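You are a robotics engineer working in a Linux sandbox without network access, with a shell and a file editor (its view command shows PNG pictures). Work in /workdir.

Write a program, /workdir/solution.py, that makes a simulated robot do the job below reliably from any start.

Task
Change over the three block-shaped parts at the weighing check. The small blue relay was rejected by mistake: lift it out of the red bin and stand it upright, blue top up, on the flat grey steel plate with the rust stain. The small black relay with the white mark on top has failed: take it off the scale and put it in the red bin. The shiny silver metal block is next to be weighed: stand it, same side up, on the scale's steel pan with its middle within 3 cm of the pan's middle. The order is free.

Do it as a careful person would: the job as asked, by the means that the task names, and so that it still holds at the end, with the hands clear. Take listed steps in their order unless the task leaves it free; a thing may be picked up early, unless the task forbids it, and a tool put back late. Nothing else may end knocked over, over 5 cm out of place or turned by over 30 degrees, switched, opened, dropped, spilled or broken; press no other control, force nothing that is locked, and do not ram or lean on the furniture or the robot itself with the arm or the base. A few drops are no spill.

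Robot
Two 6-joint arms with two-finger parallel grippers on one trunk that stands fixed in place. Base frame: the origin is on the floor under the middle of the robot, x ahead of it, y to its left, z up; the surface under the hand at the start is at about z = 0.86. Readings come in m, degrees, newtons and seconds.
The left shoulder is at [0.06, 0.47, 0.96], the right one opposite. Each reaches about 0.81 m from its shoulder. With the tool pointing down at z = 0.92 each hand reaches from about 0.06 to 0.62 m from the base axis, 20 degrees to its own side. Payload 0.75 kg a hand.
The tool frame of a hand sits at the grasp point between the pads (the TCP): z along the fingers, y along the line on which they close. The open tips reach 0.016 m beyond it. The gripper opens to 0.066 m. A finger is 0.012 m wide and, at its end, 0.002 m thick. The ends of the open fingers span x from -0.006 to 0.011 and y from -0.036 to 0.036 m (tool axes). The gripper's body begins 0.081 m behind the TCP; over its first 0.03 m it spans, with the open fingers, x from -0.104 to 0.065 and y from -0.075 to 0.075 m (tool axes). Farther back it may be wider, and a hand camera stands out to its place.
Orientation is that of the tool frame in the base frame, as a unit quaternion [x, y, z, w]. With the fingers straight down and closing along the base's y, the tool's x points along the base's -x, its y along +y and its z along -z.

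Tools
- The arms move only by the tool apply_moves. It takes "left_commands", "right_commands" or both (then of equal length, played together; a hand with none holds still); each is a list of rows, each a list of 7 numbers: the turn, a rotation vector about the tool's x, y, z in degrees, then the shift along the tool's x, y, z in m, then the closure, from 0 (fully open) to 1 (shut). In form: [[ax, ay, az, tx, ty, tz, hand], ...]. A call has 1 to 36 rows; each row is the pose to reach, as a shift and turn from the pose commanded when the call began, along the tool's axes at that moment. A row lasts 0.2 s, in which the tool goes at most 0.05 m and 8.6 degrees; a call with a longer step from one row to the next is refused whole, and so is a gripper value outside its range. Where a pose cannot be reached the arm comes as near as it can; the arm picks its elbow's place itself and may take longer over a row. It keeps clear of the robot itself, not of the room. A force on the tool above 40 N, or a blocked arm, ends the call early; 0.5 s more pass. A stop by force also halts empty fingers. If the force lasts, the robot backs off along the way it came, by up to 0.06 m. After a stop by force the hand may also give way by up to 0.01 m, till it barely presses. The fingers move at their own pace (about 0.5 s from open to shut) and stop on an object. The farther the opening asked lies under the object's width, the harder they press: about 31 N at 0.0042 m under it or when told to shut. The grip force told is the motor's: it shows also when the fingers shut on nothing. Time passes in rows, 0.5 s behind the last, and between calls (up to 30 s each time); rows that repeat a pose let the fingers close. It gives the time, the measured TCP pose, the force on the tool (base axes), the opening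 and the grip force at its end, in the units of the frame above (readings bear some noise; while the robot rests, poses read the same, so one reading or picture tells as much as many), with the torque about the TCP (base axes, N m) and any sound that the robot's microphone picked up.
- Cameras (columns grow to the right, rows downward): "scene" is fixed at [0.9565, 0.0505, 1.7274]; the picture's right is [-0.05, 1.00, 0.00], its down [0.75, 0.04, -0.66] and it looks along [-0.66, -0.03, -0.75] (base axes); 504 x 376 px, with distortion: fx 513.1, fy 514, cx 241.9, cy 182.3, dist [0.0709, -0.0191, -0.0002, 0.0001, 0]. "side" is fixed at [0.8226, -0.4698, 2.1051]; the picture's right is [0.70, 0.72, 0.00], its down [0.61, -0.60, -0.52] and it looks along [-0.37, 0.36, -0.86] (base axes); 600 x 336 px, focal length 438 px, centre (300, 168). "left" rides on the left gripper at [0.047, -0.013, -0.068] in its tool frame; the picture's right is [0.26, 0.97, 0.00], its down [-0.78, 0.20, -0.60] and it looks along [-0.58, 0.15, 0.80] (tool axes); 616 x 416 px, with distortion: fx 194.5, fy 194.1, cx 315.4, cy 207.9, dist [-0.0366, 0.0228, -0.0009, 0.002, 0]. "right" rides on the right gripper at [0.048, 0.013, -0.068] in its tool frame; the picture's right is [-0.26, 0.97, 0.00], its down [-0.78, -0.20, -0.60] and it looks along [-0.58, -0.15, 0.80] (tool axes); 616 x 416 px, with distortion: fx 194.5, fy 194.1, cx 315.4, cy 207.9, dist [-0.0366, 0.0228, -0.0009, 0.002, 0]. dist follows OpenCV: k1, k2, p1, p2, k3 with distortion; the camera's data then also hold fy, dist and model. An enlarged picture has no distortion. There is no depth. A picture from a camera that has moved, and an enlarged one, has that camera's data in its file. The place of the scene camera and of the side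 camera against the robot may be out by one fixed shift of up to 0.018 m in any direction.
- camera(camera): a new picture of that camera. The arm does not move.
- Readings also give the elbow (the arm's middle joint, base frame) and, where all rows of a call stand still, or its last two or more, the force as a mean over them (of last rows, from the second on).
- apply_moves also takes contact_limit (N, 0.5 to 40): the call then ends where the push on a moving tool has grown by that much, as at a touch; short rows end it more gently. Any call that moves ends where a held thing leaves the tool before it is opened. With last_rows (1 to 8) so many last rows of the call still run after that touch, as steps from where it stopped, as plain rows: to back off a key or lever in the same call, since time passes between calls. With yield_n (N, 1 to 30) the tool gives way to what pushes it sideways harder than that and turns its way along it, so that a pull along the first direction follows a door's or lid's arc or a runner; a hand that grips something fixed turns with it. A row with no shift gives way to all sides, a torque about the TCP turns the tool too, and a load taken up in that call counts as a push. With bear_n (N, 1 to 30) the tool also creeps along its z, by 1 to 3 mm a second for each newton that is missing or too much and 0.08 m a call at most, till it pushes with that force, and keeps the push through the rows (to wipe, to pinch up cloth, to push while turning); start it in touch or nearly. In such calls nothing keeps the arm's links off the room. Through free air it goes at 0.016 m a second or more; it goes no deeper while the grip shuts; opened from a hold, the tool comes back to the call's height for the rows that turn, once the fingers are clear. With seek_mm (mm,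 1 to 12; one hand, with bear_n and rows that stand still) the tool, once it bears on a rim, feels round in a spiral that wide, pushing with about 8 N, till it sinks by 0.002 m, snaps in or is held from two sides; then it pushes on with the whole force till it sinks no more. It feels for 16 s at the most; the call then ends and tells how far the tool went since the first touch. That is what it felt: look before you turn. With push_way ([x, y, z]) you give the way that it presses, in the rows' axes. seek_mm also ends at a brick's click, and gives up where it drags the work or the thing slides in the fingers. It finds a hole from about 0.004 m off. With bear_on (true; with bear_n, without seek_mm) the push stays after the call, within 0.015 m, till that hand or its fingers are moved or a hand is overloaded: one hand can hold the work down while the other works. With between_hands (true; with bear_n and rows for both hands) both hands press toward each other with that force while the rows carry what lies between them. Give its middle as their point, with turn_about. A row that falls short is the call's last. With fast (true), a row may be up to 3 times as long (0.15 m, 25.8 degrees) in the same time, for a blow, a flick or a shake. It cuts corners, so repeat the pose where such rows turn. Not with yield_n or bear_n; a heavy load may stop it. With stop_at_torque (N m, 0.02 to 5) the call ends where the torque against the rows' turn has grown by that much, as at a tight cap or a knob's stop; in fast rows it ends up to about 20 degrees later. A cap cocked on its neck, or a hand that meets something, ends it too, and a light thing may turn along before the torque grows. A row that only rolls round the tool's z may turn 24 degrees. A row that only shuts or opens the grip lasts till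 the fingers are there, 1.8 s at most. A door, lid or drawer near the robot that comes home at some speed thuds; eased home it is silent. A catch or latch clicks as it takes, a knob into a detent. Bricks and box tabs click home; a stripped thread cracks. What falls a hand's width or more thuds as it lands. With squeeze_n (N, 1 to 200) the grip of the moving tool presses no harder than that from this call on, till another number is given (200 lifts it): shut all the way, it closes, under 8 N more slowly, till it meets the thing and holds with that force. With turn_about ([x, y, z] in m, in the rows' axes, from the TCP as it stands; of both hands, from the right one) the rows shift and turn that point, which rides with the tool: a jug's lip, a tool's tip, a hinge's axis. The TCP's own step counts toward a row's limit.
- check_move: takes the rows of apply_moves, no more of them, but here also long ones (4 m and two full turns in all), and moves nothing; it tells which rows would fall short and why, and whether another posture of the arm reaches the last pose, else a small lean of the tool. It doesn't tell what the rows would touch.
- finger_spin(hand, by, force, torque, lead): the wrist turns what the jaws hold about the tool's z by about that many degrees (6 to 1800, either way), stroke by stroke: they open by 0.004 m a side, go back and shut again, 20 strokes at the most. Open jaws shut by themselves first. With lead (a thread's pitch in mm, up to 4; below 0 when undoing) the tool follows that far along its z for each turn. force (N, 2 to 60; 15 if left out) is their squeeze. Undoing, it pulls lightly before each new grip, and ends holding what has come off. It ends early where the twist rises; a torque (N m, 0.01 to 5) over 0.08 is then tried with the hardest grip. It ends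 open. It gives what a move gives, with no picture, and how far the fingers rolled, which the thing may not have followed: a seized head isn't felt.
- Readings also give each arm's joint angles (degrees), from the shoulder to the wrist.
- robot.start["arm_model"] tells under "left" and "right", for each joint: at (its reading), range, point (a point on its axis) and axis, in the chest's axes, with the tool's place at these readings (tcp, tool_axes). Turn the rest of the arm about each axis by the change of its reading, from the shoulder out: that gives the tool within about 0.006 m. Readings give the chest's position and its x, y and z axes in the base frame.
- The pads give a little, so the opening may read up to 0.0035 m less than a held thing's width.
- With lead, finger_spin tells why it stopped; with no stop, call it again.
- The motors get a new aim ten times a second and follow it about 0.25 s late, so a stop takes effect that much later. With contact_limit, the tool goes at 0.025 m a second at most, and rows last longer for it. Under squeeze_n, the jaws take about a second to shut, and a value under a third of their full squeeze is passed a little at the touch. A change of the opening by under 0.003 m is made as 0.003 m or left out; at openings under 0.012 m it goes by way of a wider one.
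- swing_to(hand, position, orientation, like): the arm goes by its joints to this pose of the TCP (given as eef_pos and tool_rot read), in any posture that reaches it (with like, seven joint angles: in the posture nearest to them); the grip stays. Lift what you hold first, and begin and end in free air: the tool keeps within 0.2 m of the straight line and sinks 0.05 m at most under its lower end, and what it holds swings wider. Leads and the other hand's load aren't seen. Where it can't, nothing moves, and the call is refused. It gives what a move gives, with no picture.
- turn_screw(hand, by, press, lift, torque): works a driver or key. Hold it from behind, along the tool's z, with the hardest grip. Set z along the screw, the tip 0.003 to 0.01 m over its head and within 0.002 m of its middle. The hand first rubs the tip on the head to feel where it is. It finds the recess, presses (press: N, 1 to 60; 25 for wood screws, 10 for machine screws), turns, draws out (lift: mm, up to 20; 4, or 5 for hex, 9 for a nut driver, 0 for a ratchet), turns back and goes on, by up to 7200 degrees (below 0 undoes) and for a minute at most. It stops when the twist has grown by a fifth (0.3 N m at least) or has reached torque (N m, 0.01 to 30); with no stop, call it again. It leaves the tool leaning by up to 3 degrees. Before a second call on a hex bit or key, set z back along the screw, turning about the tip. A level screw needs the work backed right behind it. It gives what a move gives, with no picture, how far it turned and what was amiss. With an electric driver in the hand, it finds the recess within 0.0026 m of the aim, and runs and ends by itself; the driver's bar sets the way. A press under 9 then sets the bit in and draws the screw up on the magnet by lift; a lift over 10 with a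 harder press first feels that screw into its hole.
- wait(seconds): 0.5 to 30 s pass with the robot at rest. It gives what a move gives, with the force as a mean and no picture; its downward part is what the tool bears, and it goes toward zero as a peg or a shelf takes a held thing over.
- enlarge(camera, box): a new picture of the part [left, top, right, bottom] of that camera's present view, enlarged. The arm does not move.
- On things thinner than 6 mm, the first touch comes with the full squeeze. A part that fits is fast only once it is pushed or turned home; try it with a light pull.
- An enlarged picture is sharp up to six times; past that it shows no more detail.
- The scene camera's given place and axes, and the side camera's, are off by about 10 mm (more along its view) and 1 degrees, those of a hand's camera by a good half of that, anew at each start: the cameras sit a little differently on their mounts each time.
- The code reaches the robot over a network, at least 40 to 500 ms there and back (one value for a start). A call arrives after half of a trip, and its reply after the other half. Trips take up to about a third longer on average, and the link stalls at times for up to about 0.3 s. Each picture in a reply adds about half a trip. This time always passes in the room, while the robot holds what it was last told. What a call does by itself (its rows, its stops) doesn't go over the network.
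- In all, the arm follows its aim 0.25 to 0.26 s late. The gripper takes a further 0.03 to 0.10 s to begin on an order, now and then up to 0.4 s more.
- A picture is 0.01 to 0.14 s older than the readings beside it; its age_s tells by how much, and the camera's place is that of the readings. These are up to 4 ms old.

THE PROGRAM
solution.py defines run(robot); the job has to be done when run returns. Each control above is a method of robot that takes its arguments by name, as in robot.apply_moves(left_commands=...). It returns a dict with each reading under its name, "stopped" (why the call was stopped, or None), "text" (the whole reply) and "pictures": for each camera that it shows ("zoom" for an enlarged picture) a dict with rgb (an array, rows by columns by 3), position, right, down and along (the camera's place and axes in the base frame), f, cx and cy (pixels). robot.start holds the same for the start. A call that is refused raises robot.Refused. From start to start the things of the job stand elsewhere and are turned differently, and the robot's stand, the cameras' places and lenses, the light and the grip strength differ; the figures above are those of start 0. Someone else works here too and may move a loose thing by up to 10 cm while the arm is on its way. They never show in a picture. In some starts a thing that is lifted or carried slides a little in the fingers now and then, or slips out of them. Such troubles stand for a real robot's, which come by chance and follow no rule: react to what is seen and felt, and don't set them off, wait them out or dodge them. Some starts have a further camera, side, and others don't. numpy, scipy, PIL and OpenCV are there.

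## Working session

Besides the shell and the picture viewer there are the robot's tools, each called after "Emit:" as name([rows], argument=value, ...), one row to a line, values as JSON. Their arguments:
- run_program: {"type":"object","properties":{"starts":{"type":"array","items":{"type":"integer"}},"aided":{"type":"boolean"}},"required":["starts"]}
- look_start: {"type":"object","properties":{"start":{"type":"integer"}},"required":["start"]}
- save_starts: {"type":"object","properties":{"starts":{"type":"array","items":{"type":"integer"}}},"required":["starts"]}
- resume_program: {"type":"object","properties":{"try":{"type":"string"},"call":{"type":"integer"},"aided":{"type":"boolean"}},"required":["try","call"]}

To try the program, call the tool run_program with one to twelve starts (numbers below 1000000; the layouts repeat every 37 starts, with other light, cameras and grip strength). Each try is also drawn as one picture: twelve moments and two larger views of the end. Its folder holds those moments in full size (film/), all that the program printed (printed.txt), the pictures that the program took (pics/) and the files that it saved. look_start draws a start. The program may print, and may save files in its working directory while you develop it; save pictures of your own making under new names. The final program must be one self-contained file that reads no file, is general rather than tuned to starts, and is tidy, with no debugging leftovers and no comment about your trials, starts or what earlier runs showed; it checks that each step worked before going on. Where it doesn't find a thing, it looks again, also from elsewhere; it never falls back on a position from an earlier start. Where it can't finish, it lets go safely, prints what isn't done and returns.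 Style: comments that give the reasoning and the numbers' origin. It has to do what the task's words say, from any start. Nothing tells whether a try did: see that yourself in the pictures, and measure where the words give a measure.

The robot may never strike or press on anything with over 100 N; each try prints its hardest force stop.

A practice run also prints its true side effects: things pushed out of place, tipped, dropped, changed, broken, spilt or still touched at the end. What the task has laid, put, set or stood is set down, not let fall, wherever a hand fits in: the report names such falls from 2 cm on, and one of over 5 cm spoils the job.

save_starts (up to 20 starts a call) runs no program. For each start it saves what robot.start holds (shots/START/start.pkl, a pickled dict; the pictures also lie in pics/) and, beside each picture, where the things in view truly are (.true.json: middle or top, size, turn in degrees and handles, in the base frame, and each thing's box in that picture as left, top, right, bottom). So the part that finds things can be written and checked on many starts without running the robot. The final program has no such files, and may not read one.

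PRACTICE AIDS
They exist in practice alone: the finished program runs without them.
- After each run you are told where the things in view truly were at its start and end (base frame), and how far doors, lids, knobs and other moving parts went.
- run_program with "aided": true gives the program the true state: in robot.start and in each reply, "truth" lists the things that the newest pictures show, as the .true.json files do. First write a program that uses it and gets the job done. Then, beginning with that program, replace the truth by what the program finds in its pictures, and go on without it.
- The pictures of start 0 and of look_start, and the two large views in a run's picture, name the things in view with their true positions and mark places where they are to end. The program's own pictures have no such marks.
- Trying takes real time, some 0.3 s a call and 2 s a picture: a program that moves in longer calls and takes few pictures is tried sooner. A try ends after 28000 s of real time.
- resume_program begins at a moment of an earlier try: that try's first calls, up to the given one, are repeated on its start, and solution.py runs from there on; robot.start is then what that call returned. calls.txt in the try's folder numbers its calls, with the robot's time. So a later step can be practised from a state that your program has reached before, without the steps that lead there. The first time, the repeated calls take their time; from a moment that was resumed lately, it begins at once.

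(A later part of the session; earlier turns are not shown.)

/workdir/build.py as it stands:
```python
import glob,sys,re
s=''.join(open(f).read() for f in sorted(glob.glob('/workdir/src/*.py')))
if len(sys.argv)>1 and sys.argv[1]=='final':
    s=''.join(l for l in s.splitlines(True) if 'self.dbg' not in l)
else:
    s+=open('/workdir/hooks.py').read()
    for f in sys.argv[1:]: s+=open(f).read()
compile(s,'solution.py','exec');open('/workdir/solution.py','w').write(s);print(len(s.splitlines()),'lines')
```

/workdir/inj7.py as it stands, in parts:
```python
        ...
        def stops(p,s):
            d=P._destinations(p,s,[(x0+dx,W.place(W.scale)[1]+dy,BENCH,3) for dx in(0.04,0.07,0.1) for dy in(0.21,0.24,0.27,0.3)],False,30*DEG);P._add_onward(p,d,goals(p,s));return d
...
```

Emit:
run_program(starts=[20,21,22,23,24,25,26])

```text
start 20: the program ran to its end; ended at 227 s after 156 calls; force stops 0; side effects: none; picture: runs/038_start20/film.png
truly, at the start (base frame, m): skirted relay middle [0.5, 0.15, 0.887], turned -90.0 degrees; bare steel backing plate middle [0.327, 0.273, 0.865], turned 64.0 degrees; skirted relay middle [0.377, -0.142, 0.933], turned -13.0 degrees; red reject bin middle [0.54, 0.15, 0.922], turned -90.0 degrees; billet alloy block middle [0.333, 0.037, 0.883], turned -17.0 degrees; parts scale pan top [0.495, -0.16, 0.91], turned -180.0 degrees; scale tare key middle [0.315, -0.27, 0.894], slid to -0.0 (shut 0.0, open 0.002); scale power key middle [0.315, -0.22, 0.894], slid to -0.0 (shut 0.0, open 0.002); parts scale middle [0.46, -0.16, 0.885], turned -180.0 degrees
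truly, at the end (base frame, m): skirted relay middle [0.329, 0.274, 0.893], turned -120.0 degrees; bare steel backing plate middle [0.327, 0.273, 0.865], turned 64.0 degrees; skirted relay middle [0.518, 0.14, 0.887], turned -88.0 degrees; red reject bin middle [0.54, 0.15, 0.922], turned -90.0 degrees; billet alloy block middle [0.495, -0.158, 0.933], turned -42.0 degrees; parts scale pan top [0.495, -0.16, 0.91], turned -180.0 degrees; scale power key middle [0.315, -0.22, 0.894], slid to -0.0 (shut 0.0, open 0.002); scale tare key middle [0.315, -0.27, 0.894], slid to -0.0 (shut 0.0, open 0.002); parts scale middle [0.46, -0.16, 0.885], turned -180.0 degrees
truly, parts that move: scale tare key slides from 0 (shut) to 2 (open) mm: -0 at the start, -0 to -0 on the way, -0 at the end; scale power key slides from 0 (shut) to 2 (open) mm: -0 at the start, -0 to -0 on the way, -0 at the end; degreaser spray bottle trigger turns from 0 (shut) to 20 (open) degrees: -0 at the start, -0 to -0 on the way, -0 at the end
Planning anew: the silver block is not as planned for.

start 21: the program ran to its end; ended at 199 s after 145 calls; force stops 0; side effects: none; picture: runs/038_start21/film.png
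truly, at the start (base frame, m): skirted relay middle [0.5, 0.15, 0.887], turned -90.0 degrees; bare steel backing plate middle [0.337, 0.341, 0.865], turned 103.0 degrees; skirted relay middle [0.454, -0.235, 0.933], turned -47.0 degrees; red reject bin middle [0.54, 0.15, 0.922], turned -90.0 degrees; billet alloy block middle [0.361, 0.088, 0.883], turned -21.0 degrees; parts scale pan top [0.495, -0.16, 0.91], turned -180.0 degrees; scale tare key middle [0.315, -0.27, 0.894], slid to -0.0 (shut 0.0, open 0.002); scale power key middle [0.315, -0.22, 0.894], slid to -0.0 (shut 0.0, open 0.002); parts scale middle [0.46, -0.16, 0.885], turned -180.0 degrees
truly, at the end (base frame, m): skirted relay middle [0.336, 0.341, 0.893], turned -105.0 degrees; bare steel backing plate middle [0.337, 0.341, 0.865], turned 103.0 degrees; skirted relay middle [0.513, 0.159, 0.887], turned -180.0 degrees; red reject bin middle [0.54, 0.15, 0.922], turned -90.0 degrees; billet alloy block middle [0.495, -0.16, 0.933], turned -43.0 degrees; parts scale pan top [0.495, -0.16, 0.91], turned 180.0 degrees; scale power key middle [0.315, -0.22, 0.894], slid to -0.0 (shut 0.0, open 0.002); scale tare key middle [0.315, -0.27, 0.894], slid to -0.0 (shut 0.0, open 0.002); parts scale middle [0.46, -0.16, 0.885], turned 180.0 degrees
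truly, parts that move: scale tare key slides from 0 (shut) to 2 (open) mm: -0 at the start, -0 to -0 on the way, -0 at the end; scale power key slides from 0 (shut) to 2 (open) mm: -0 at the start, -0 to -0 on the way, -0 at the end; degreaser spray bottle trigger turns from 0 (shut) to 20 (open) degrees: -0 at the start, -0 to -0 on the way, -0 at the end

start 22: the program ran to its end; ended at 211 s after 144 calls; force stops 0; side effects: none; picture: runs/038_start22/film.png
truly, at the start (base frame, m): skirted relay middle [0.45, 0.1, 0.887], turned -90.0 degrees; bare steel backing plate middle [0.297, 0.325, 0.865], turned -27.0 degrees; skirted relay middle [0.357, -0.223, 0.933], turned -117.0 degrees; red reject bin middle [0.49, 0.1, 0.922], turned -90.0 degrees; billet alloy block middle [0.259, 0.052, 0.883], turned 139.0 degrees; parts scale pan top [0.445, -0.21, 0.91], turned -180.0 degrees; scale tare key middle [0.265, -0.32, 0.894], slid to -0.0 (shut 0.0, open 0.002); scale power key middle [0.265, -0.27, 0.894], slid to -0.0 (shut 0.0, open 0.002); parts scale middle [0.41, -0.21, 0.885], turned -180.0 degrees
truly, at the end (base frame, m): skirted relay middle [0.299, 0.323, 0.893], turned -76.0 degrees; bare steel backing plate middle [0.297, 0.325, 0.865], turned -27.0 degrees; skirted relay middle [0.464, 0.088, 0.887], turned -90.0 degrees; red reject bin middle [0.49, 0.1, 0.922], turned -90.0 degrees; billet alloy block middle [0.442, -0.208, 0.933], turned 107.0 degrees; parts scale pan top [0.445, -0.21, 0.91], turned -180.0 degrees; scale power key middle [0.265, -0.27, 0.894], slid to -0.0 (shut 0.0, open 0.002); parts scale middle [0.41, -0.21, 0.885], turned -180.0 degrees; scale tare key middle [0.265, -0.32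, 0.894], slid to -0.0 (shut 0.0, open 0.002); wire brush middle [0.3, 0.6, 0.88], turned -90.0 degrees
truly, parts that move: scale tare key slides from 0 (shut) to 2 (open) mm: -0 at the start, -0 to -0 on the way, -0 at the end; scale power key slides from 0 (shut) to 2 (open) mm: -0 at the start, -0 to -0 on the way, -0 at the end; degreaser spray bottle trigger turns from 0 (shut) to 20 (open) degrees: -0 at the start, -0 to -0 on the way, -0 at the end

start 23: the program ran to its end; ended at 210 s after 141 calls; force stops 0; side effects: none; picture: runs/038_start23/film.png
truly, at the start (base frame, m): skirted relay middle [0.45, 0.15, 0.887], turned -90.0 degrees; bare steel backing plate middle [0.294, 0.326, 0.865], turned -77.0 degrees; skirted relay middle [0.406, -0.064, 0.933], turned 33.0 degrees; red reject bin middle [0.49, 0.15, 0.922], turned -90.0 degrees; billet alloy block middle [0.278, 0.06, 0.883], turned -34.0 degrees; parts scale pan top [0.445, -0.16, 0.91], turned -180.0 degrees; scale tare key middle [0.265, -0.27, 0.894], slid to -0.0 (shut 0.0, open 0.002); scale power key middle [0.265, -0.22, 0.894], slid to -0.0 (shut 0.0, open 0.002); parts scale middle [0.41, -0.16, 0.885], turned -180.0 degrees
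truly, at the end (base frame, m): skirted relay middle [0.295, 0.323, 0.893], turned -104.0 degrees; bare steel backing plate middle [0.294, 0.326, 0.865], turned -77.0 degrees; skirted relay middle [0.462, 0.135, 0.887], turned 1.0 degrees; red reject bin middle [0.49, 0.15, 0.922], turned -90.0 degrees; billet alloy block middle [0.444, -0.158, 0.933], turned -57.0 degrees; parts scale pan top [0.445, -0.16, 0.91], turned 180.0 degrees; scale power key middle [0.265, -0.22, 0.894], slid to -0.0 (shut 0.0, open 0.002); parts scale middle [0.41, -0.16, 0.885], turned 180.0 degrees; scale tare key middle [0.265, -0.27, 0.894], slid to -0.0 (shut 0.0, open 0.002)
truly, parts that move: scale tare key slides from 0 (shut) to 2 (open) mm: -0 at the start, -0 to -0 on the way, -0 at the end; scale power key slides from 0 (shut) to 2 (open) mm: -0 at the start, -0 to -0 on the way, -0 at the end; degreaser spray bottle trigger turns from 0 (shut) to 20 (open) degrees: -0 at the start, -0 to -0 on the way, -0 at the end

start 24: the program ran to its end; ended at 279 s after 195 calls; force stops 0; side effects: none; picture: runs/038_start24/film.png
truly, at the start (base frame, m): skirted relay middle [0.45, 0.15, 0.887], turned -90.0 degrees; bare steel backing plate middle [0.278, 0.296, 0.865], turned 83.0 degrees; skirted relay middle [0.35, -0.281, 0.933], turned -47.0 degrees; red reject bin middle [0.49, 0.15, 0.922], turned -90.0 degrees; billet alloy block middle [0.333, 0.109, 0.883], turned -168.0 degrees; parts scale pan top [0.445, -0.16, 0.91], turned 180.0 degrees; scale power key middle [0.265, -0.22, 0.894], slid to -0.0 (shut 0.0, open 0.002); scale tare key middle [0.265, -0.27, 0.894], slid to -0.0 (shut 0.0, open 0.002); parts scale middle [0.41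, -0.16, 0.885], turned 180.0 degrees
truly, at the end (base frame, m): skirted relay middle [0.28, 0.296, 0.893], turned -90.0 degrees; bare steel backing plate middle [0.278, 0.296, 0.865], turned 83.0 degrees; skirted relay middle [0.461, 0.13, 0.887], turned 180.0 degrees; red reject bin middle [0.49, 0.15, 0.922], turned -90.0 degrees; billet alloy block middle [0.444, -0.159, 0.933], turned 122.0 degrees; parts scale pan top [0.445, -0.16, 0.91], turned 180.0 degrees; scale power key middle [0.265, -0.22, 0.894], slid to -0.0 (shut 0.0, open 0.002); scale tare key middle [0.265, -0.27, 0.894], slid to -0.0 (shut 0.0, open 0.002); parts scale middle [0.41, -0.16, 0.885], turned 180.0 degrees
truly, parts that move: scale power key slides from 0 (shut) to 2 (open) mm: -0 at the start, -0 to -0 on the way, -0 at the end; scale tare key slides from 0 (shut) to 2 (open) mm: -0 at the start, -0 to -0 on the way, -0 at the end; degreaser spray bottle trigger turns from 0 (shut) to 20 (open) degrees: -0 at the start, -0 to -0 on the way, -0 at the end
Planning anew: the black relay is not as planned for.
Planning anew: the black relay is not as planned for.

start 25: the program ran to its end; ended at 239 s after 168 calls; force stops 0; side effects: none; picture: runs/038_start25/film.png
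truly, at the start (base frame, m): skirted relay middle [0.45, 0.2, 0.887], turned -90.0 degrees; bare steel backing plate middle [0.327, 0.342, 0.865], turned 177.0 degrees; skirted relay middle [0.365, -0.039, 0.933], turned -104.0 degrees; red reject bin middle [0.49, 0.2, 0.922], turned -90.0 degrees; billet alloy block middle [0.271, 0.097, 0.883], turned 66.0 degrees; parts scale pan top [0.445, -0.11, 0.91], turned -180.0 degrees; scale tare key middle [0.265, -0.22, 0.894], slid to -0.0 (shut 0.0, open 0.002); scale power key middle [0.265, -0.17, 0.894], slid to -0.0 (shut 0.0, open 0.002); parts scale middle [0.41, -0.11, 0.885], turned -180.0 degrees
truly, at the end (base frame, m): skirted relay middle [0.328, 0.344, 0.893], turned -106.0 degrees; bare steel backing plate middle [0.327, 0.342, 0.865], turned 177.0 degrees; skirted relay middle [0.463, 0.179, 0.887], turned -179.0 degrees; red reject bin middle [0.49, 0.2, 0.922], turned -90.0 degrees; billet alloy block middle [0.447, -0.112, 0.933], turned 18.0 degrees; parts scale pan top [0.445, -0.11, 0.91], turned 180.0 degrees; scale power key middle [0.265, -0.17, 0.894], slid to -0.0 (shut 0.0, open 0.002); scale tare key middle [0.265, -0.22, 0.894], slid to -0.0 (shut 0.0, open 0.002); parts scale middle [0.41, -0.11, 0.885], turned 180.0 degrees; intake tube middle [0.716, -0.231, 0.911], turned -90.0 degrees
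truly, parts that move: scale tare key slides from 0 (shut) to 2 (open) mm: -0 at the start, -0 to -0 on the way, -0 at the end; scale power key slides from 0 (shut) to 2 (open) mm: -0 at the start, -0 to -0 on the way, -0 at the end

start 26: the program ran to its end; ended at 191 s after 144 calls; force stops 0; side effects: none; picture: runs/038_start26/film.png
truly, at the start (base frame, m): skirted relay middle [0.45, 0.15, 0.887], turned -90.0 degrees; bare steel backing plate middle [0.337, 0.367, 0.865], turned 51.0 degrees; skirted relay middle [0.366, -0.126, 0.933], turned 87.0 degrees; red reject bin middle [0.49, 0.15, 0.922], turned -90.0 degrees; billet alloy block middle [0.288, 0.037, 0.883], turned -8.0 degrees; parts scale pan top [0.445, -0.16, 0.91], turned 180.0 degrees; scale power key middle [0.265, -0.22, 0.894], slid to -0.0 (shut 0.0, open 0.002); parts scale middle [0.41, -0.16, 0.885], turned 180.0 degrees; scale tare key middle [0.265, -0.27, 0.894], slid to -0.0 (shut 0.0, open 0.002)
truly, at the end (base frame, m): skirted relay middle [0.335, 0.364, 0.893], turned -107.0 degrees; bare steel backing plate middle [0.337, 0.367, 0.865], turned 51.0 degrees; skirted relay middle [0.463, 0.148, 0.887], turned 180.0 degrees; red reject bin middle [0.49, 0.15, 0.922], turned -90.0 degrees; billet alloy block middle [0.448, -0.159, 0.933], turned -14.0 degrees; parts scale pan top [0.445, -0.16, 0.91], turned 180.0 degrees; scale power key middle [0.265, -0.22, 0.894], slid to -0.0 (shut 0.0, open 0.002); parts scale middle [0.41, -0.16, 0.885], turned 180.0 degrees; scale tare key middle [0.265, -0.27, 0.894], slid to -0.0 (shut 0.0, open 0.002); intake tube middle [0.716, -0.282, 0.911], turned -90.0 degrees
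truly, parts that move: scale power key slides from 0 (shut) to 2 (open) mm: -0 at the start, -0 to -0 on the way, -0 at the end; scale tare key slides from 0 (shut) to 2 (open) mm: -0 at the start, -0 to -0 on the way, -0 at the end; degreaser spray bottle trigger turns from 0 (shut) to 20 (open) degrees: -0 at the start, -0 to -0 on the way, -0 at the end
```

View /workdir/runs/038_start20/film.png

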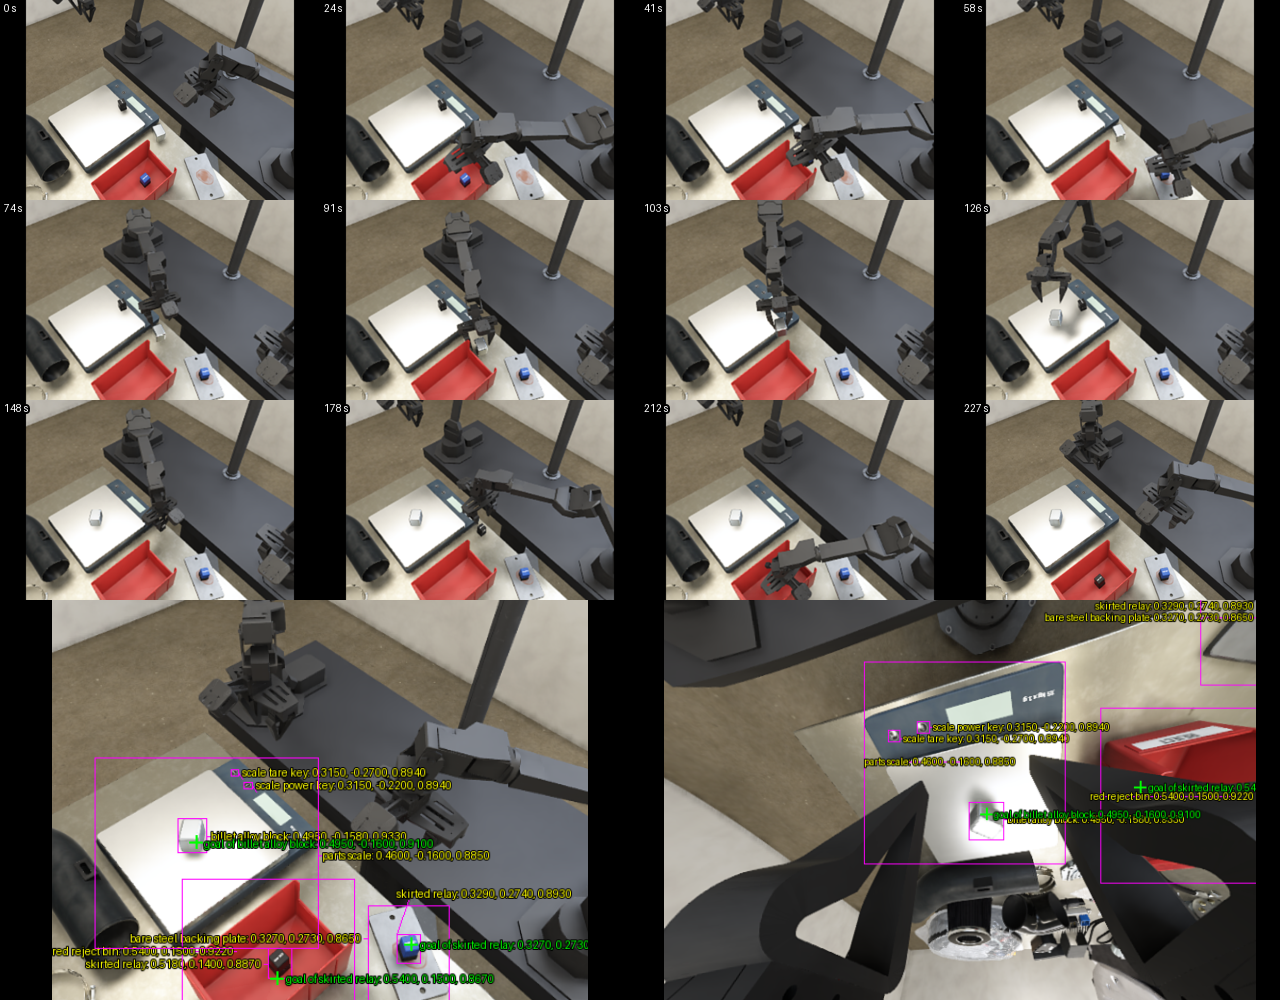

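View /workdir/runs/038_start24/film.png

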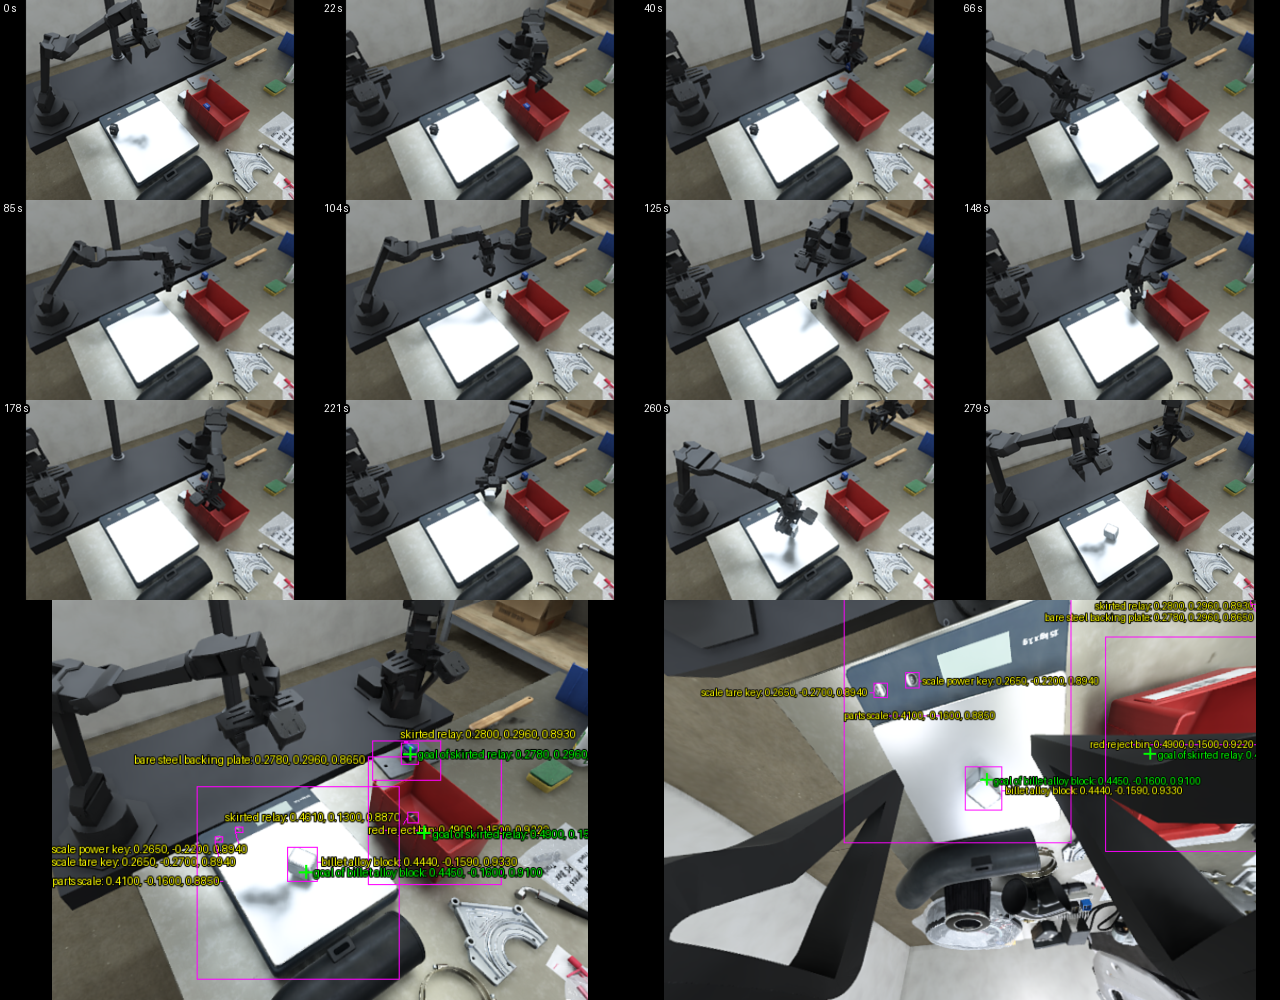

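Emit:
run_program(starts=[27,28,29,30,31,32,33,34,35,36])

```text
start 27: the program ran to its end; ended at 291 s after 172 calls; force stops 0; side effects: none; picture: runs/039_start27/film.png
truly, at the start (base frame, m): skirted relay middle [0.45, 0.1, 0.887], turned -90.0 degrees; bare steel backing plate middle [0.281, 0.219, 0.865], turned -104.0 degrees; skirted relay middle [0.33, -0.158, 0.933], turned -18.0 degrees; red reject bin middle [0.49, 0.1, 0.922], turned -90.0 degrees; billet alloy block middle [0.304, 0.066, 0.883], turned 74.0 degrees; parts scale pan top [0.445, -0.21, 0.91], turned 180.0 degrees; scale power key middle [0.265, -0.27, 0.894], slid to -0.0 (shut 0.0, open 0.002); parts scale middle [0.41, -0.21, 0.885], turned 180.0 degrees; scale tare key middle [0.265, -0.32, 0.894], slid to -0.0 (shut 0.0, open 0.002)
truly, at the end (base frame, m): skirted relay middle [0.283, 0.219, 0.893], turned -105.0 degrees; bare steel backing plate middle [0.281, 0.219, 0.865], turned -104.0 degrees; skirted relay middle [0.463, 0.084, 0.887], turned 91.0 degrees; red reject bin middle [0.49, 0.1, 0.922], turned -90.0 degrees; billet alloy block middle [0.445, -0.209, 0.933], turned 31.0 degrees; parts scale pan top [0.445, -0.21, 0.91], turned 180.0 degrees; scale power key middle [0.265, -0.27, 0.894], slid to -0.0 (shut 0.0, open 0.002); parts scale middle [0.41, -0.21, 0.885], turned 180.0 degrees; scale tare key middle [0.265, -0.32, 0.894], slid to -0.0 (shut 0.0, open 0.002); wire brush middle [0.3, 0.6, 0.88], turned -90.0 degrees
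truly, parts that move: scale power key slides from 0 (shut) to 2 (open) mm: -0 at the start, -0 to -0 on the way, -0 at the end; scale tare key slides from 0 (shut) to 2 (open) mm: -0 at the start, -0 to -0 on the way, -0 at the end

start 28: the program ran to its end; ended at 216 s after 155 calls; force stops 0; side effects: none; picture: runs/039_start28/film.png
truly, at the start (base frame, m): skirted relay middle [0.45, 0.1, 0.887], turned -90.0 degrees; bare steel backing plate middle [0.314, 0.281, 0.865], turned 97.0 degrees; skirted relay middle [0.38, -0.153, 0.933], turned -81.0 degrees; red reject bin middle [0.49, 0.1, 0.922], turned -90.0 degrees; billet alloy block middle [0.329, 0.018, 0.883], turned 7.0 degrees; parts scale pan top [0.445, -0.21, 0.91], turned -180.0 degrees; scale power key middle [0.265, -0.27, 0.894], slid to -0.0 (shut 0.0, open 0.002); parts scale middle [0.41, -0.21, 0.885], turned -180.0 degrees; scale tare key middle [0.265, -0.32, 0.894], slid to -0.0 (shut 0.0, open 0.002)
truly, at the end (base frame, m): skirted relay middle [0.316, 0.279, 0.893], turned -90.0 degrees; bare steel backing plate middle [0.314, 0.281, 0.865], turned 97.0 degrees; skirted relay middle [0.473, 0.089, 0.887], turned -1.0 degrees; red reject bin middle [0.49, 0.1, 0.922], turned -90.0 degrees; billet alloy block middle [0.447, -0.207, 0.933], turned -15.0 degrees; parts scale pan top [0.445, -0.21, 0.91], turned -180.0 degrees; scale power key middle [0.265, -0.27, 0.894], slid to -0.0 (shut 0.0, open 0.002); parts scale middle [0.41, -0.21, 0.885], turned -180.0 degrees; scale tare key middle [0.265, -0.32, 0.894], slid to -0.0 (shut 0.0, open 0.002); wire brush middle [0.3, 0.6, 0.88], turned -90.0 degrees
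truly, parts that move: scale power key slides from 0 (shut) to 2 (open) mm: -0 at the start, -0 to -0 on the way, -0 at the end; scale tare key slides from 0 (shut) to 2 (open) mm: -0 at the start, -0 to -0 on the way, -0 at the end; degreaser spray bottle trigger turns from 0 (shut) to 20 (open) degrees: -0 at the start, -0 to -0 on the way, -0 at the end
Planning anew: the blue relay has slid down by 15 mm.
Planning anew: the black relay is not as planned for.

start 29: the program ran to its end; ended at 201 s after 136 calls; force stops 0; side effects: none; picture: runs/039_start29/film.png
truly, at the start (base frame, m): skirted relay middle [0.45, 0.05, 0.887], turned -90.0 degrees; bare steel backing plate middle [0.293, 0.193, 0.865], turned 104.0 degrees; skirted relay middle [0.424, -0.249, 0.933], turned -159.0 degrees; red reject bin middle [0.49, 0.05, 0.922], turned -90.0 degrees; billet alloy block middle [0.295, -0.038, 0.883], turned 175.0 degrees; parts scale pan top [0.445, -0.26, 0.91], turned -180.0 degrees; wire brush middle [0.3, 0.55, 0.88], turned -90.0 degrees; degreaser spray bottle trigger middle [0.535, 0.657, 1.085], turned to -0.0 degrees (shut 0.0, open 20.0); scale power key middle [0.265, -0.32, 0.894], slid to -0.0 (shut 0.0, open 0.002); degreaser spray bottle middle [0.535, 0.62, 0.995], turned -90.0 degrees; parts scale middle [0.41, -0.26, 0.885], turned -180.0 degrees; scale tare key middle [0.265, -0.37, 0.894], slid to -0.0 (shut 0.0, open 0.002); sponge middle [0.535, 0.46, 0.876]
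truly, at the end (base frame, m): skirted relay middle [0.293, 0.193, 0.893], turned -121.0 degrees; bare steel backing plate middle [0.293, 0.193, 0.865], turned 104.0 degrees; skirted relay middle [0.462, 0.038, 0.887], turned 89.0 degrees; red reject bin middle [0.49, 0.05, 0.922], turned -90.0 degrees; billet alloy block middle [0.449, -0.26, 0.933], turned 137.0 degrees; parts scale pan top [0.445, -0.26, 0.91], turned 180.0 degrees; parts scale middle [0.41, -0.26, 0.885], turned 180.0 degrees; scale power key middle [0.265, -0.32, 0.894], slid to -0.0 (shut 0.0, open 0.002); scale tare key middle [0.265, -0.37, 0.894], slid to -0.0 (shut 0.0, open 0.002); wire brush middle [0.3, 0.55, 0.88], turned -90.0 degrees; sponge middle [0.535, 0.46, 0.876]
truly, parts that move: degreaser spray bottle trigger turns from 0 (shut) to 20 (open) degrees: -0 at the start, -0 to -0 on the way, -0 at the end; scale power key slides from 0 (shut) to 2 (open) mm: -0 at the start, -0 to -0 on the way, -0 at the end; scale tare key slides from 0 (shut) to 2 (open) mm: -0 at the start, -0 to -0 on the way, -0 at the end

start 30: the program ran to its end; ended at 225 s after 152 calls; force stops 0; side effects: none; picture: runs/039_start30/film.png
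truly, at the start (base frame, m): skirted relay middle [0.45, 0.15, 0.887], turned -90.0 degrees; bare steel backing plate middle [0.284, 0.228, 0.865], turned -94.0 degrees; skirted relay middle [0.421, -0.088, 0.933], turned 167.0 degrees; red reject bin middle [0.49, 0.15, 0.922], turned -90.0 degrees; billet alloy block middle [0.265, 0.063, 0.883], turned 56.0 degrees; parts scale pan top [0.445, -0.16, 0.91], turned -180.0 degrees; scale tare key middle [0.265, -0.27, 0.894], slid to -0.0 (shut 0.0, open 0.002); scale power key middle [0.265, -0.22, 0.894], slid to -0.0 (shut 0.0, open 0.002); parts scale middle [0.41, -0.16, 0.885], turned -180.0 degrees
truly, at the end (base frame, m): skirted relay middle [0.285, 0.237, 0.893], turned -120.0 degrees; bare steel backing plate middle [0.284, 0.228, 0.865], turned -94.0 degrees; skirted relay middle [0.458, 0.15, 0.887], turned -179.0 degrees; red reject bin middle [0.49, 0.15, 0.922], turned -90.0 degrees; billet alloy block middle [0.444, -0.161, 0.933], turned 32.0 degrees; parts scale pan top [0.445, -0.16, 0.91], turned -180.0 degrees; scale power key middle [0.265, -0.22, 0.894], slid to -0.0 (shut 0.0, open 0.002); scale tare key middle [0.265, -0.27, 0.894], slid to -0.0 (shut 0.0, open 0.002); parts scale middle [0.41, -0.16, 0.885], turned -180.0 degrees
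truly, parts that move: scale tare key slides from 0 (shut) to 2 (open) mm: -0 at the start, -0 to -0 on the way, -0 at the end; scale power key slides from 0 (shut) to 2 (open) mm: -0 at the start, -0 to -0 on the way, -0 at the end

start 31: the program ran to its end; ended at 369 s after 258 calls; force stops 0; side effects: none; picture: runs/039_start31/film.png
truly, at the start (base frame, m): skirted relay middle [0.45, 0.15, 0.887], turned -90.0 degrees; bare steel backing plate middle [0.287, 0.3, 0.865], turned -108.0 degrees; skirted relay middle [0.383, -0.232, 0.933], turned 110.0 degrees; red reject bin middle [0.49, 0.15, 0.922], turned -90.0 degrees; billet alloy block middle [0.263, 0.128, 0.883], turned -156.0 degrees; parts scale pan top [0.445, -0.16, 0.91], turned -180.0 degrees; scale tare key middle [0.265, -0.27, 0.894], slid to -0.0 (shut 0.0, open 0.002); scale power key middle [0.265, -0.22, 0.894], slid to -0.0 (shut 0.0, open 0.002); parts scale middle [0.41, -0.16, 0.885], turned -180.0 degrees
truly, at the end (base frame, m): skirted relay middle [0.288, 0.304, 0.893], turned -90.0 degrees; bare steel backing plate middle [0.287, 0.3, 0.865], turned -108.0 degrees; skirted relay middle [0.461, 0.148, 0.887], turned -179.0 degrees; red reject bin middle [0.49, 0.15, 0.922], turned -90.0 degrees; billet alloy block middle [0.446, -0.16, 0.933], turned 123.0 degrees; parts scale pan top [0.445, -0.16, 0.91], turned -180.0 degrees; scale power key middle [0.265, -0.22, 0.894], slid to -0.0 (shut 0.0, open 0.002); scale tare key middle [0.265, -0.27, 0.894], slid to -0.0 (shut 0.0, open 0.002); parts scale middle [0.41, -0.16, 0.885], turned -180.0 degrees
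truly, parts that move: scale tare key slides from 0 (shut) to 2 (open) mm: -0 at the start, -0 to -0 on the way, -0 at the end; scale power key slides from 0 (shut) to 2 (open) mm: -0 at the start, -0 to -0 on the way, -0 at the end; degreaser spray bottle trigger turns from 0 (shut) to 20 (open) degrees: -0 at the start, -0 to -0 on the way, -0 at the end
Planning anew: the silver block is not where it was.

start 32: the program ran to its end; ended at 204 s after 141 calls; force stops 0; side effects: none; picture: runs/039_start32/film.png
truly, at the start (base frame, m): skirted relay middle [0.5, 0.15, 0.887], turned -90.0 degrees; bare steel backing plate middle [0.373, 0.353, 0.865], turned 81.0 degrees; skirted relay middle [0.469, -0.21, 0.933], turned -106.0 degrees; red reject bin middle [0.54, 0.15, 0.922], turned -90.0 degrees; billet alloy block middle [0.321, 0.061, 0.883], turned 145.0 degrees; parts scale pan top [0.495, -0.16, 0.91], turned -180.0 degrees; scale tare key middle [0.315, -0.27, 0.894], slid to -0.0 (shut 0.0, open 0.002); scale power key middle [0.315, -0.22, 0.894], slid to -0.0 (shut 0.0, open 0.002); parts scale middle [0.46, -0.16, 0.885], turned -180.0 degrees
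truly, at the end (base frame, m): skirted relay middle [0.372, 0.352, 0.893], turned -92.0 degrees; bare steel backing plate middle [0.373, 0.353, 0.865], turned 81.0 degrees; skirted relay middle [0.513, 0.147, 0.887], turned 0.0 degrees; red reject bin middle [0.54, 0.15, 0.922], turned -90.0 degrees; billet alloy block middle [0.5, -0.159, 0.933], turned 121.0 degrees; parts scale pan top [0.495, -0.16, 0.91], turned -180.0 degrees; scale power key middle [0.315, -0.22, 0.894], slid to -0.0 (shut 0.0, open 0.002); scale tare key middle [0.315, -0.27, 0.894], slid to -0.0 (shut 0.0, open 0.002); parts scale middle [0.46, -0.16, 0.885], turned -180.0 degrees
truly, parts that move: scale tare key slides from 0 (shut) to 2 (open) mm: -0 at the start, -0 to -0 on the way, -0 at the end; scale power key slides from 0 (shut) to 2 (open) mm: -0 at the start, -0 to -0 on the way, -0 at the end; degreaser spray bottle trigger turns from 0 (shut) to 20 (open) degrees: -0 at the start, -0 to -0 on the way, -0 at the end

start 33: the program ran to its end; ended at 236 s after 143 calls; force stops 0; side effects: none; picture: runs/039_start33/film.png
truly, at the start (base frame, m): skirted relay middle [0.45, 0.15, 0.887], turned -90.0 degrees; bare steel backing plate middle [0.377, 0.32, 0.865], turned -10.0 degrees; skirted relay middle [0.41, -0.097, 0.933], turned -44.0 degrees; red reject bin middle [0.49, 0.15, 0.922], turned -90.0 degrees; billet alloy block middle [0.238, 0.131, 0.883], turned 173.0 degrees; parts scale pan top [0.445, -0.16, 0.91], turned -180.0 degrees; scale tare key middle [0.265, -0.27, 0.894], slid to -0.0 (shut 0.0, open 0.002); scale power key middle [0.265, -0.22, 0.894], slid to -0.0 (shut 0.0, open 0.002); parts scale middle [0.41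, -0.16, 0.885], turned -180.0 degrees
truly, at the end (base frame, m): skirted relay middle [0.377, 0.32, 0.893], turned -105.0 degrees; bare steel backing plate middle [0.377, 0.32, 0.865], turned -10.0 degrees; skirted relay middle [0.462, 0.131, 0.887], turned 180.0 degrees; red reject bin middle [0.49, 0.15, 0.922], turned -90.0 degrees; billet alloy block middle [0.446, -0.159, 0.933], turned 137.0 degrees; parts scale pan top [0.445, -0.16, 0.91], turned 180.0 degrees; scale power key middle [0.265, -0.22, 0.894], slid to -0.0 (shut 0.0, open 0.002); scale tare key middle [0.265, -0.27, 0.894], slid to -0.0 (shut 0.0, open 0.002); parts scale middle [0.41, -0.16, 0.885], turned 180.0 degrees
truly, parts that move: scale tare key slides from 0 (shut) to 2 (open) mm: -0 at the start, -0 to -0 on the way, -0 at the end; scale power key slides from 0 (shut) to 2 (open) mm: -0 at the start, -0 to -0 on the way, -0 at the end; degreaser spray bottle trigger turns from 0 (shut) to 20 (open) degrees: -0 at the start, -0 to -0 on the way, -0 at the end

start 34: the program ran to its end; ended at 254 s after 174 calls; force stops 0; side effects: none; picture: runs/039_start34/film.png
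truly, at the start (base frame, m): skirted relay middle [0.45, 0.2, 0.887], turned -90.0 degrees; bare steel backing plate middle [0.362, 0.426, 0.865], turned -31.0 degrees; skirted relay middle [0.381, -0.062, 0.933], turned 156.0 degrees; red reject bin middle [0.49, 0.2, 0.922], turned -90.0 degrees; billet alloy block middle [0.323, 0.264, 0.883], turned 36.0 degrees; parts scale pan top [0.445, -0.11, 0.91], turned -180.0 degrees; scale tare key middle [0.265, -0.22, 0.894], slid to -0.0 (shut 0.0, open 0.002); scale power key middle [0.265, -0.17, 0.894], slid to -0.0 (shut 0.0, open 0.002)
truly, at the end (base frame, m): skirted relay middle [0.361, 0.422, 0.893], turned -90.0 degrees; bare steel backing plate middle [0.362, 0.426, 0.865], turned -31.0 degrees; skirted relay middle [0.463, 0.181, 0.887], turned 91.0 degrees; red reject bin middle [0.49, 0.2, 0.922], turned -90.0 degrees; billet alloy block middle [0.447, -0.112, 0.933], turned -14.0 degrees; parts scale pan top [0.445, -0.11, 0.91], turned 180.0 degrees; scale power key middle [0.265, -0.17, 0.894], slid to -0.0 (shut 0.0, open 0.002); scale tare key middle [0.265, -0.22, 0.894], slid to -0.0 (shut 0.0, open 0.002); parts scale middle [0.41, -0.11, 0.885], turned 180.0 degrees; intake tube middle [0.716, -0.231, 0.911], turned -90.0 degrees
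truly, parts that move: scale tare key slides from 0 (shut) to 2 (open) mm: -0 at the start, -0 to -0 on the way, -0 at the end; scale power key slides from 0 (shut) to 2 (open) mm: -0 at the start, -0 to -0 on the way, -0 at the end

start 35: the program ran to its end; ended at 221 s after 155 calls; force stops 0; side effects: none; picture: runs/039_start35/film.png
truly, at the start (base frame, m): skirted relay middle [0.45, 0.15, 0.887], turned -90.0 degrees; bare steel backing plate middle [0.332, 0.333, 0.865], turned 109.0 degrees; skirted relay middle [0.42, -0.244, 0.933], turned 170.0 degrees; red reject bin middle [0.49, 0.15, 0.922], turned -90.0 degrees; billet alloy block middle [0.264, 0.049, 0.883], turned -163.0 degrees; parts scale pan top [0.445, -0.16, 0.91], turned -180.0 degrees; scale tare key middle [0.265, -0.27, 0.894], slid to -0.0 (shut 0.0, open 0.002); scale power key middle [0.265, -0.22, 0.894], slid to -0.0 (shut 0.0, open 0.002); parts scale middle [0.41, -0.16, 0.885], turned -180.0 degrees
truly, at the end (base frame, m): skirted relay middle [0.333, 0.332, 0.893], turned -105.0 degrees; bare steel backing plate middle [0.332, 0.333, 0.865], turned 109.0 degrees; skirted relay middle [0.461, 0.139, 0.887], turned -90.0 degrees; red reject bin middle [0.49, 0.15, 0.922], turned -90.0 degrees; billet alloy block middle [0.445, -0.157, 0.933], turned -178.0 degrees; parts scale pan top [0.445, -0.16, 0.91], turned 180.0 degrees; scale power key middle [0.265, -0.22, 0.894], slid to -0.0 (shut 0.0, open 0.002); parts scale middle [0.41, -0.16, 0.885], turned 180.0 degrees; scale tare key middle [0.265, -0.27, 0.894], slid to -0.0 (shut 0.0, open 0.002)
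truly, parts that move: scale tare key slides from 0 (shut) to 2 (open) mm: -0 at the start, -0 to -0 on the way, -0 at the end; scale power key slides from 0 (shut) to 2 (open) mm: -0 at the start, -0 to -0 on the way, -0 at the end; degreaser spray bottle trigger turns from 0 (shut) to 20 (open) degrees: -0 at the start, -0 to -0 on the way, -0 at the end
Planning anew: the silver block is not as planned for.

start 36: the program ran to its end; ended at 432 s after 276 calls; force stops 0; side effects: none; picture: runs/039_start36/film.png
truly, at the start (base frame, m): skirted relay middle [0.5, 0.2, 0.887], turned -90.0 degrees; bare steel backing plate middle [0.422, 0.386, 0.865], turned -114.0 degrees; skirted relay middle [0.459, -0.09, 0.933], turned -83.0 degrees; red reject bin middle [0.54, 0.2, 0.922], turned -90.0 degrees; billet alloy block middle [0.332, 0.2, 0.883], turned -88.0 degrees; parts scale pan top [0.495, -0.11, 0.91], turned -180.0 degrees; scale tare key middle [0.315, -0.22, 0.894], slid to -0.0 (shut 0.0, open 0.002); scale power key middle [0.315, -0.17, 0.894], slid to -0.0 (shut 0.0, open 0.002)
truly, at the end (base frame, m): skirted relay middle [0.423, 0.389, 0.893], turned -89.0 degrees; bare steel backing plate middle [0.422, 0.386, 0.865], turned -114.0 degrees; skirted relay middle [0.51, 0.191, 0.887], turned 1.0 degrees; red reject bin middle [0.54, 0.2, 0.922], turned -90.0 degrees; billet alloy block middle [0.498, -0.099, 0.933], turned 108.0 degrees; parts scale pan top [0.495, -0.11, 0.91], turned -180.0 degrees; scale power key middle [0.315, -0.17, 0.894], slid to -0.0 (shut 0.0, open 0.002); scale tare key middle [0.315, -0.22, 0.894], slid to -0.0 (shut 0.0, open 0.002); parts scale middle [0.46, -0.11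, 0.885], turned -180.0 degrees
truly, parts that move: scale tare key slides from 0 (shut) to 2 (open) mm: -0 at the start, -0 to -0 on the way, -0 at the end; scale power key slides from 0 (shut) to 2 (open) mm: -0 at the start, -0 to -0 on the way, -0 at the end
Planning anew: the silver block has slid down by 28 mm.
Planning anew: the silver block has slipped out.
The silver block has fallen. Its top and underside look alike, so which is which is judged by how far it rolled, and may be wrong.
```

View /workdir/runs/039_start36/film.png

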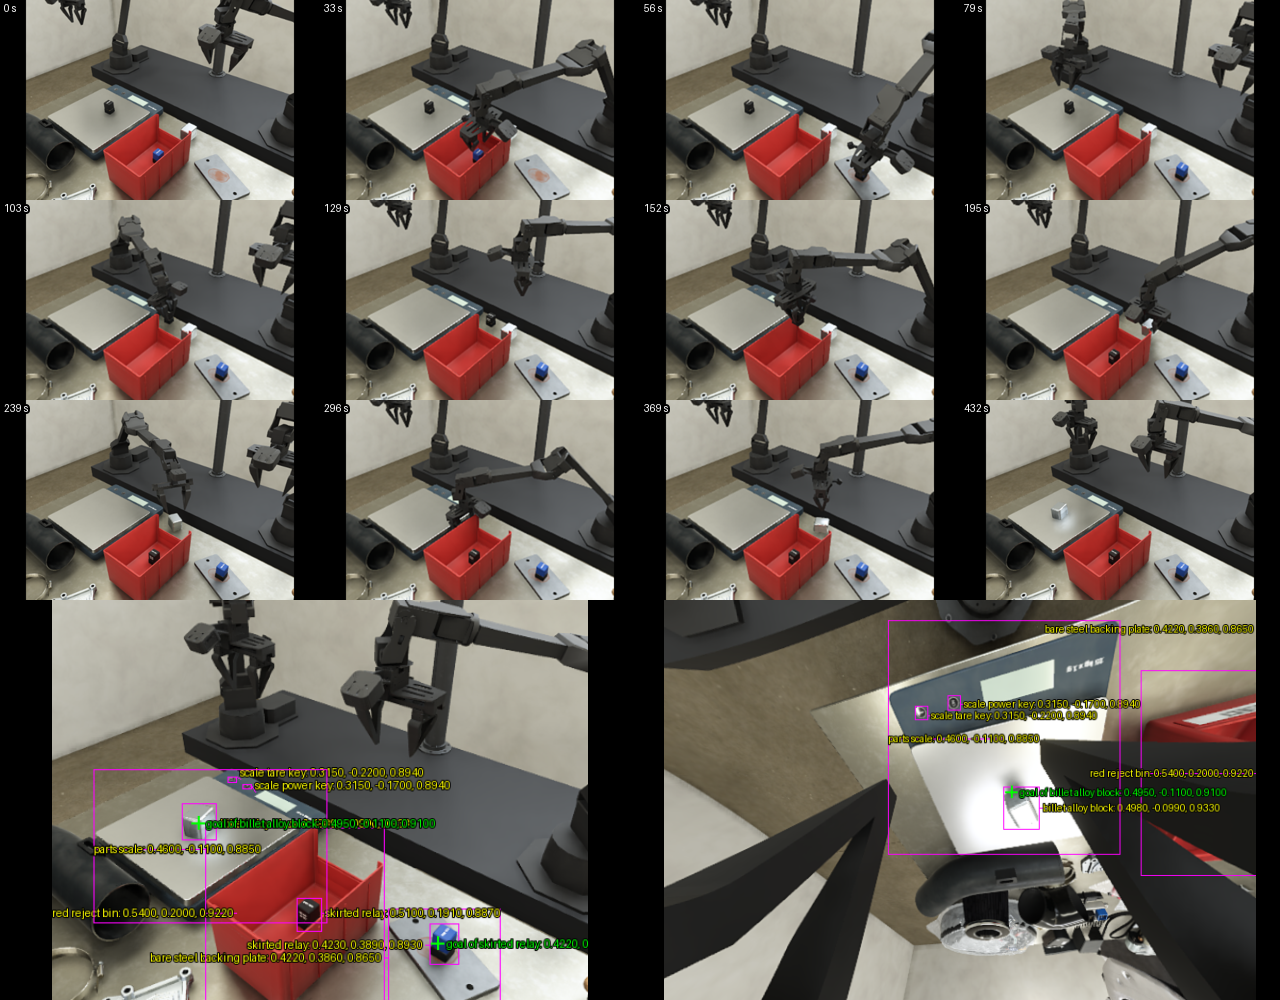

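View /workdir/runs/039_start31/film.png

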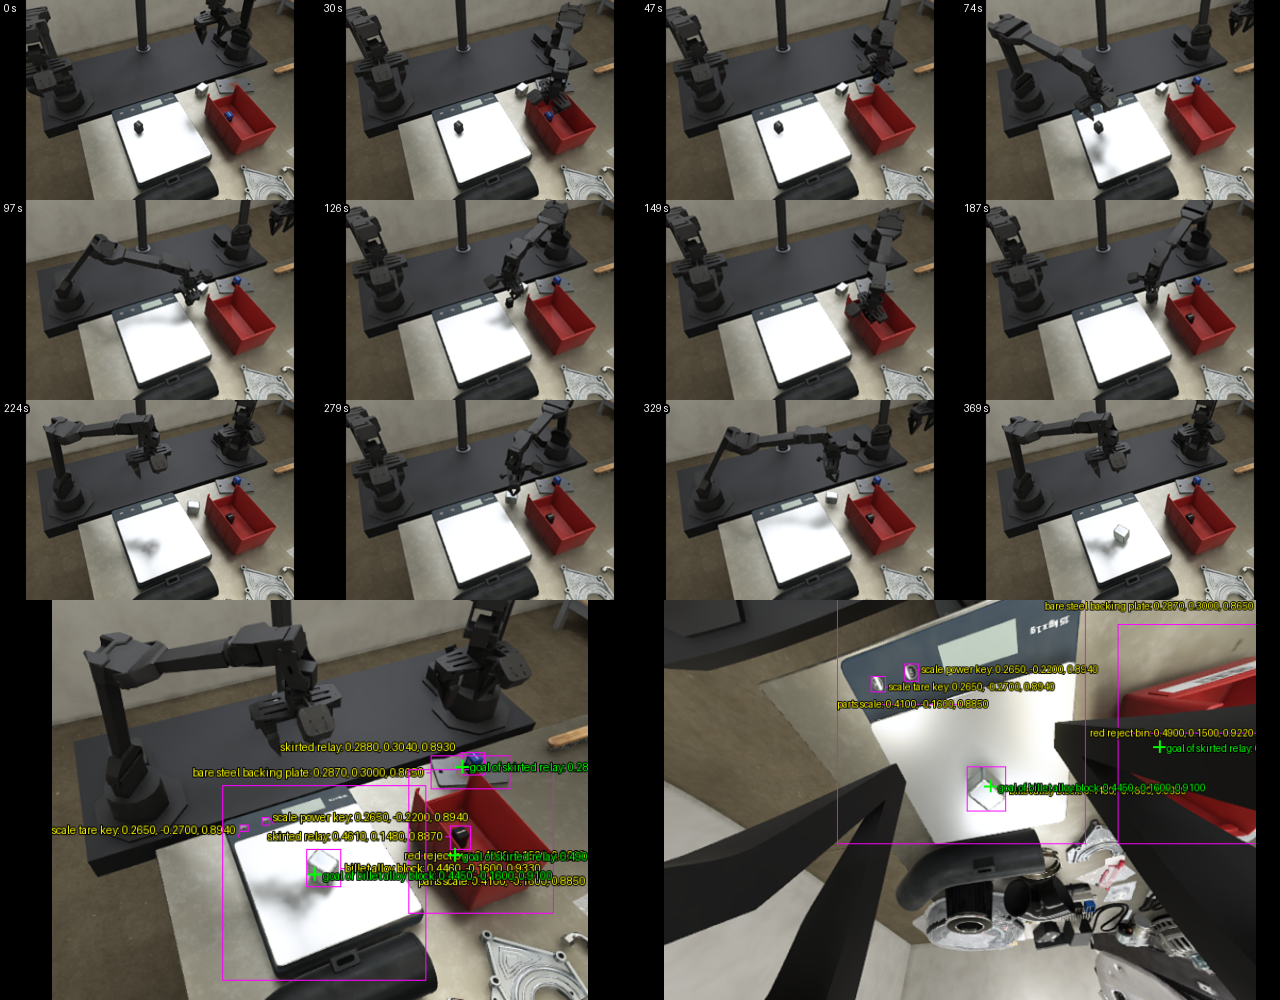

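```bash
cd /workdir
head -c 1500 runs/039_start36/calls.txt
```

```text
1 1.3 s apply_moves
2 4.1 s apply_moves
3 4.4 s camera
4 4.8 s camera
5 5.7 s enlarge
6 6.1 s camera
7 6.7 s enlarge
8 7.2 s camera
9 21.1 s apply_moves
10 23.8 s apply_moves
11 25.6 s apply_moves
12 27.0 s apply_moves
13 28.5 s apply_moves
14 29.8 s apply_moves
15 31.2 s apply_moves
16 31.5 s camera
17 32.8 s apply_moves
18 34.1 s apply_moves
19 35.6 s apply_moves
20 36.6 s apply_moves
21 36.8 s camera
22 38.5 s apply_moves
23 40.2 s apply_moves
24 41.6 s apply_moves
25 42.8 s apply_moves
26 43.1 s camera
27 45.8 s apply_moves
28 48.1 s apply_moves
29 49.7 s apply_moves
30 50.7 s apply_moves
31 51.0 s camera
32 52.4 s apply_moves
33 56.2 s apply_moves
34 60.0 s apply_moves
35 61.4 s apply_moves
36 62.8 s apply_moves
37 64.0 s apply_moves
38 64.3 s camera
39 67.5 s apply_moves
40 68.8 s apply_moves
41 71.7 s apply_moves
42 73.7 s apply_moves
43 76.4 s apply_moves
44 77.4 s apply_moves
45 78.8 s apply_moves
46 80.2 s apply_moves
47 81.2 s apply_moves
48 81.4 s camera
49 83.1 s apply_moves
50 84.5 s apply_moves
51 85.4 s apply_moves
52 86.4 s apply_moves
53 87.4 s apply_moves
54 87.7 s camera
55 89.3 s apply_moves
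56 91.8 s apply_moves
57 92.0 s camera
58 94.7 s apply_moves
59 97.1 s apply_moves
60 98.3 s apply_moves
61 99.6 s apply_moves
62 100.7 s apply_moves
63 101.0 s camera
64 102.6 s apply_moves
65 103.6 s apply_moves
66 104.7 s apply_moves
67 108.4 s apply_moves
68 112.2 s apply_moves
69 114.4 s apply_moves
70 116.0 s apply_moves
71 117.2 s apply_moves
72 117.4 s camera
```

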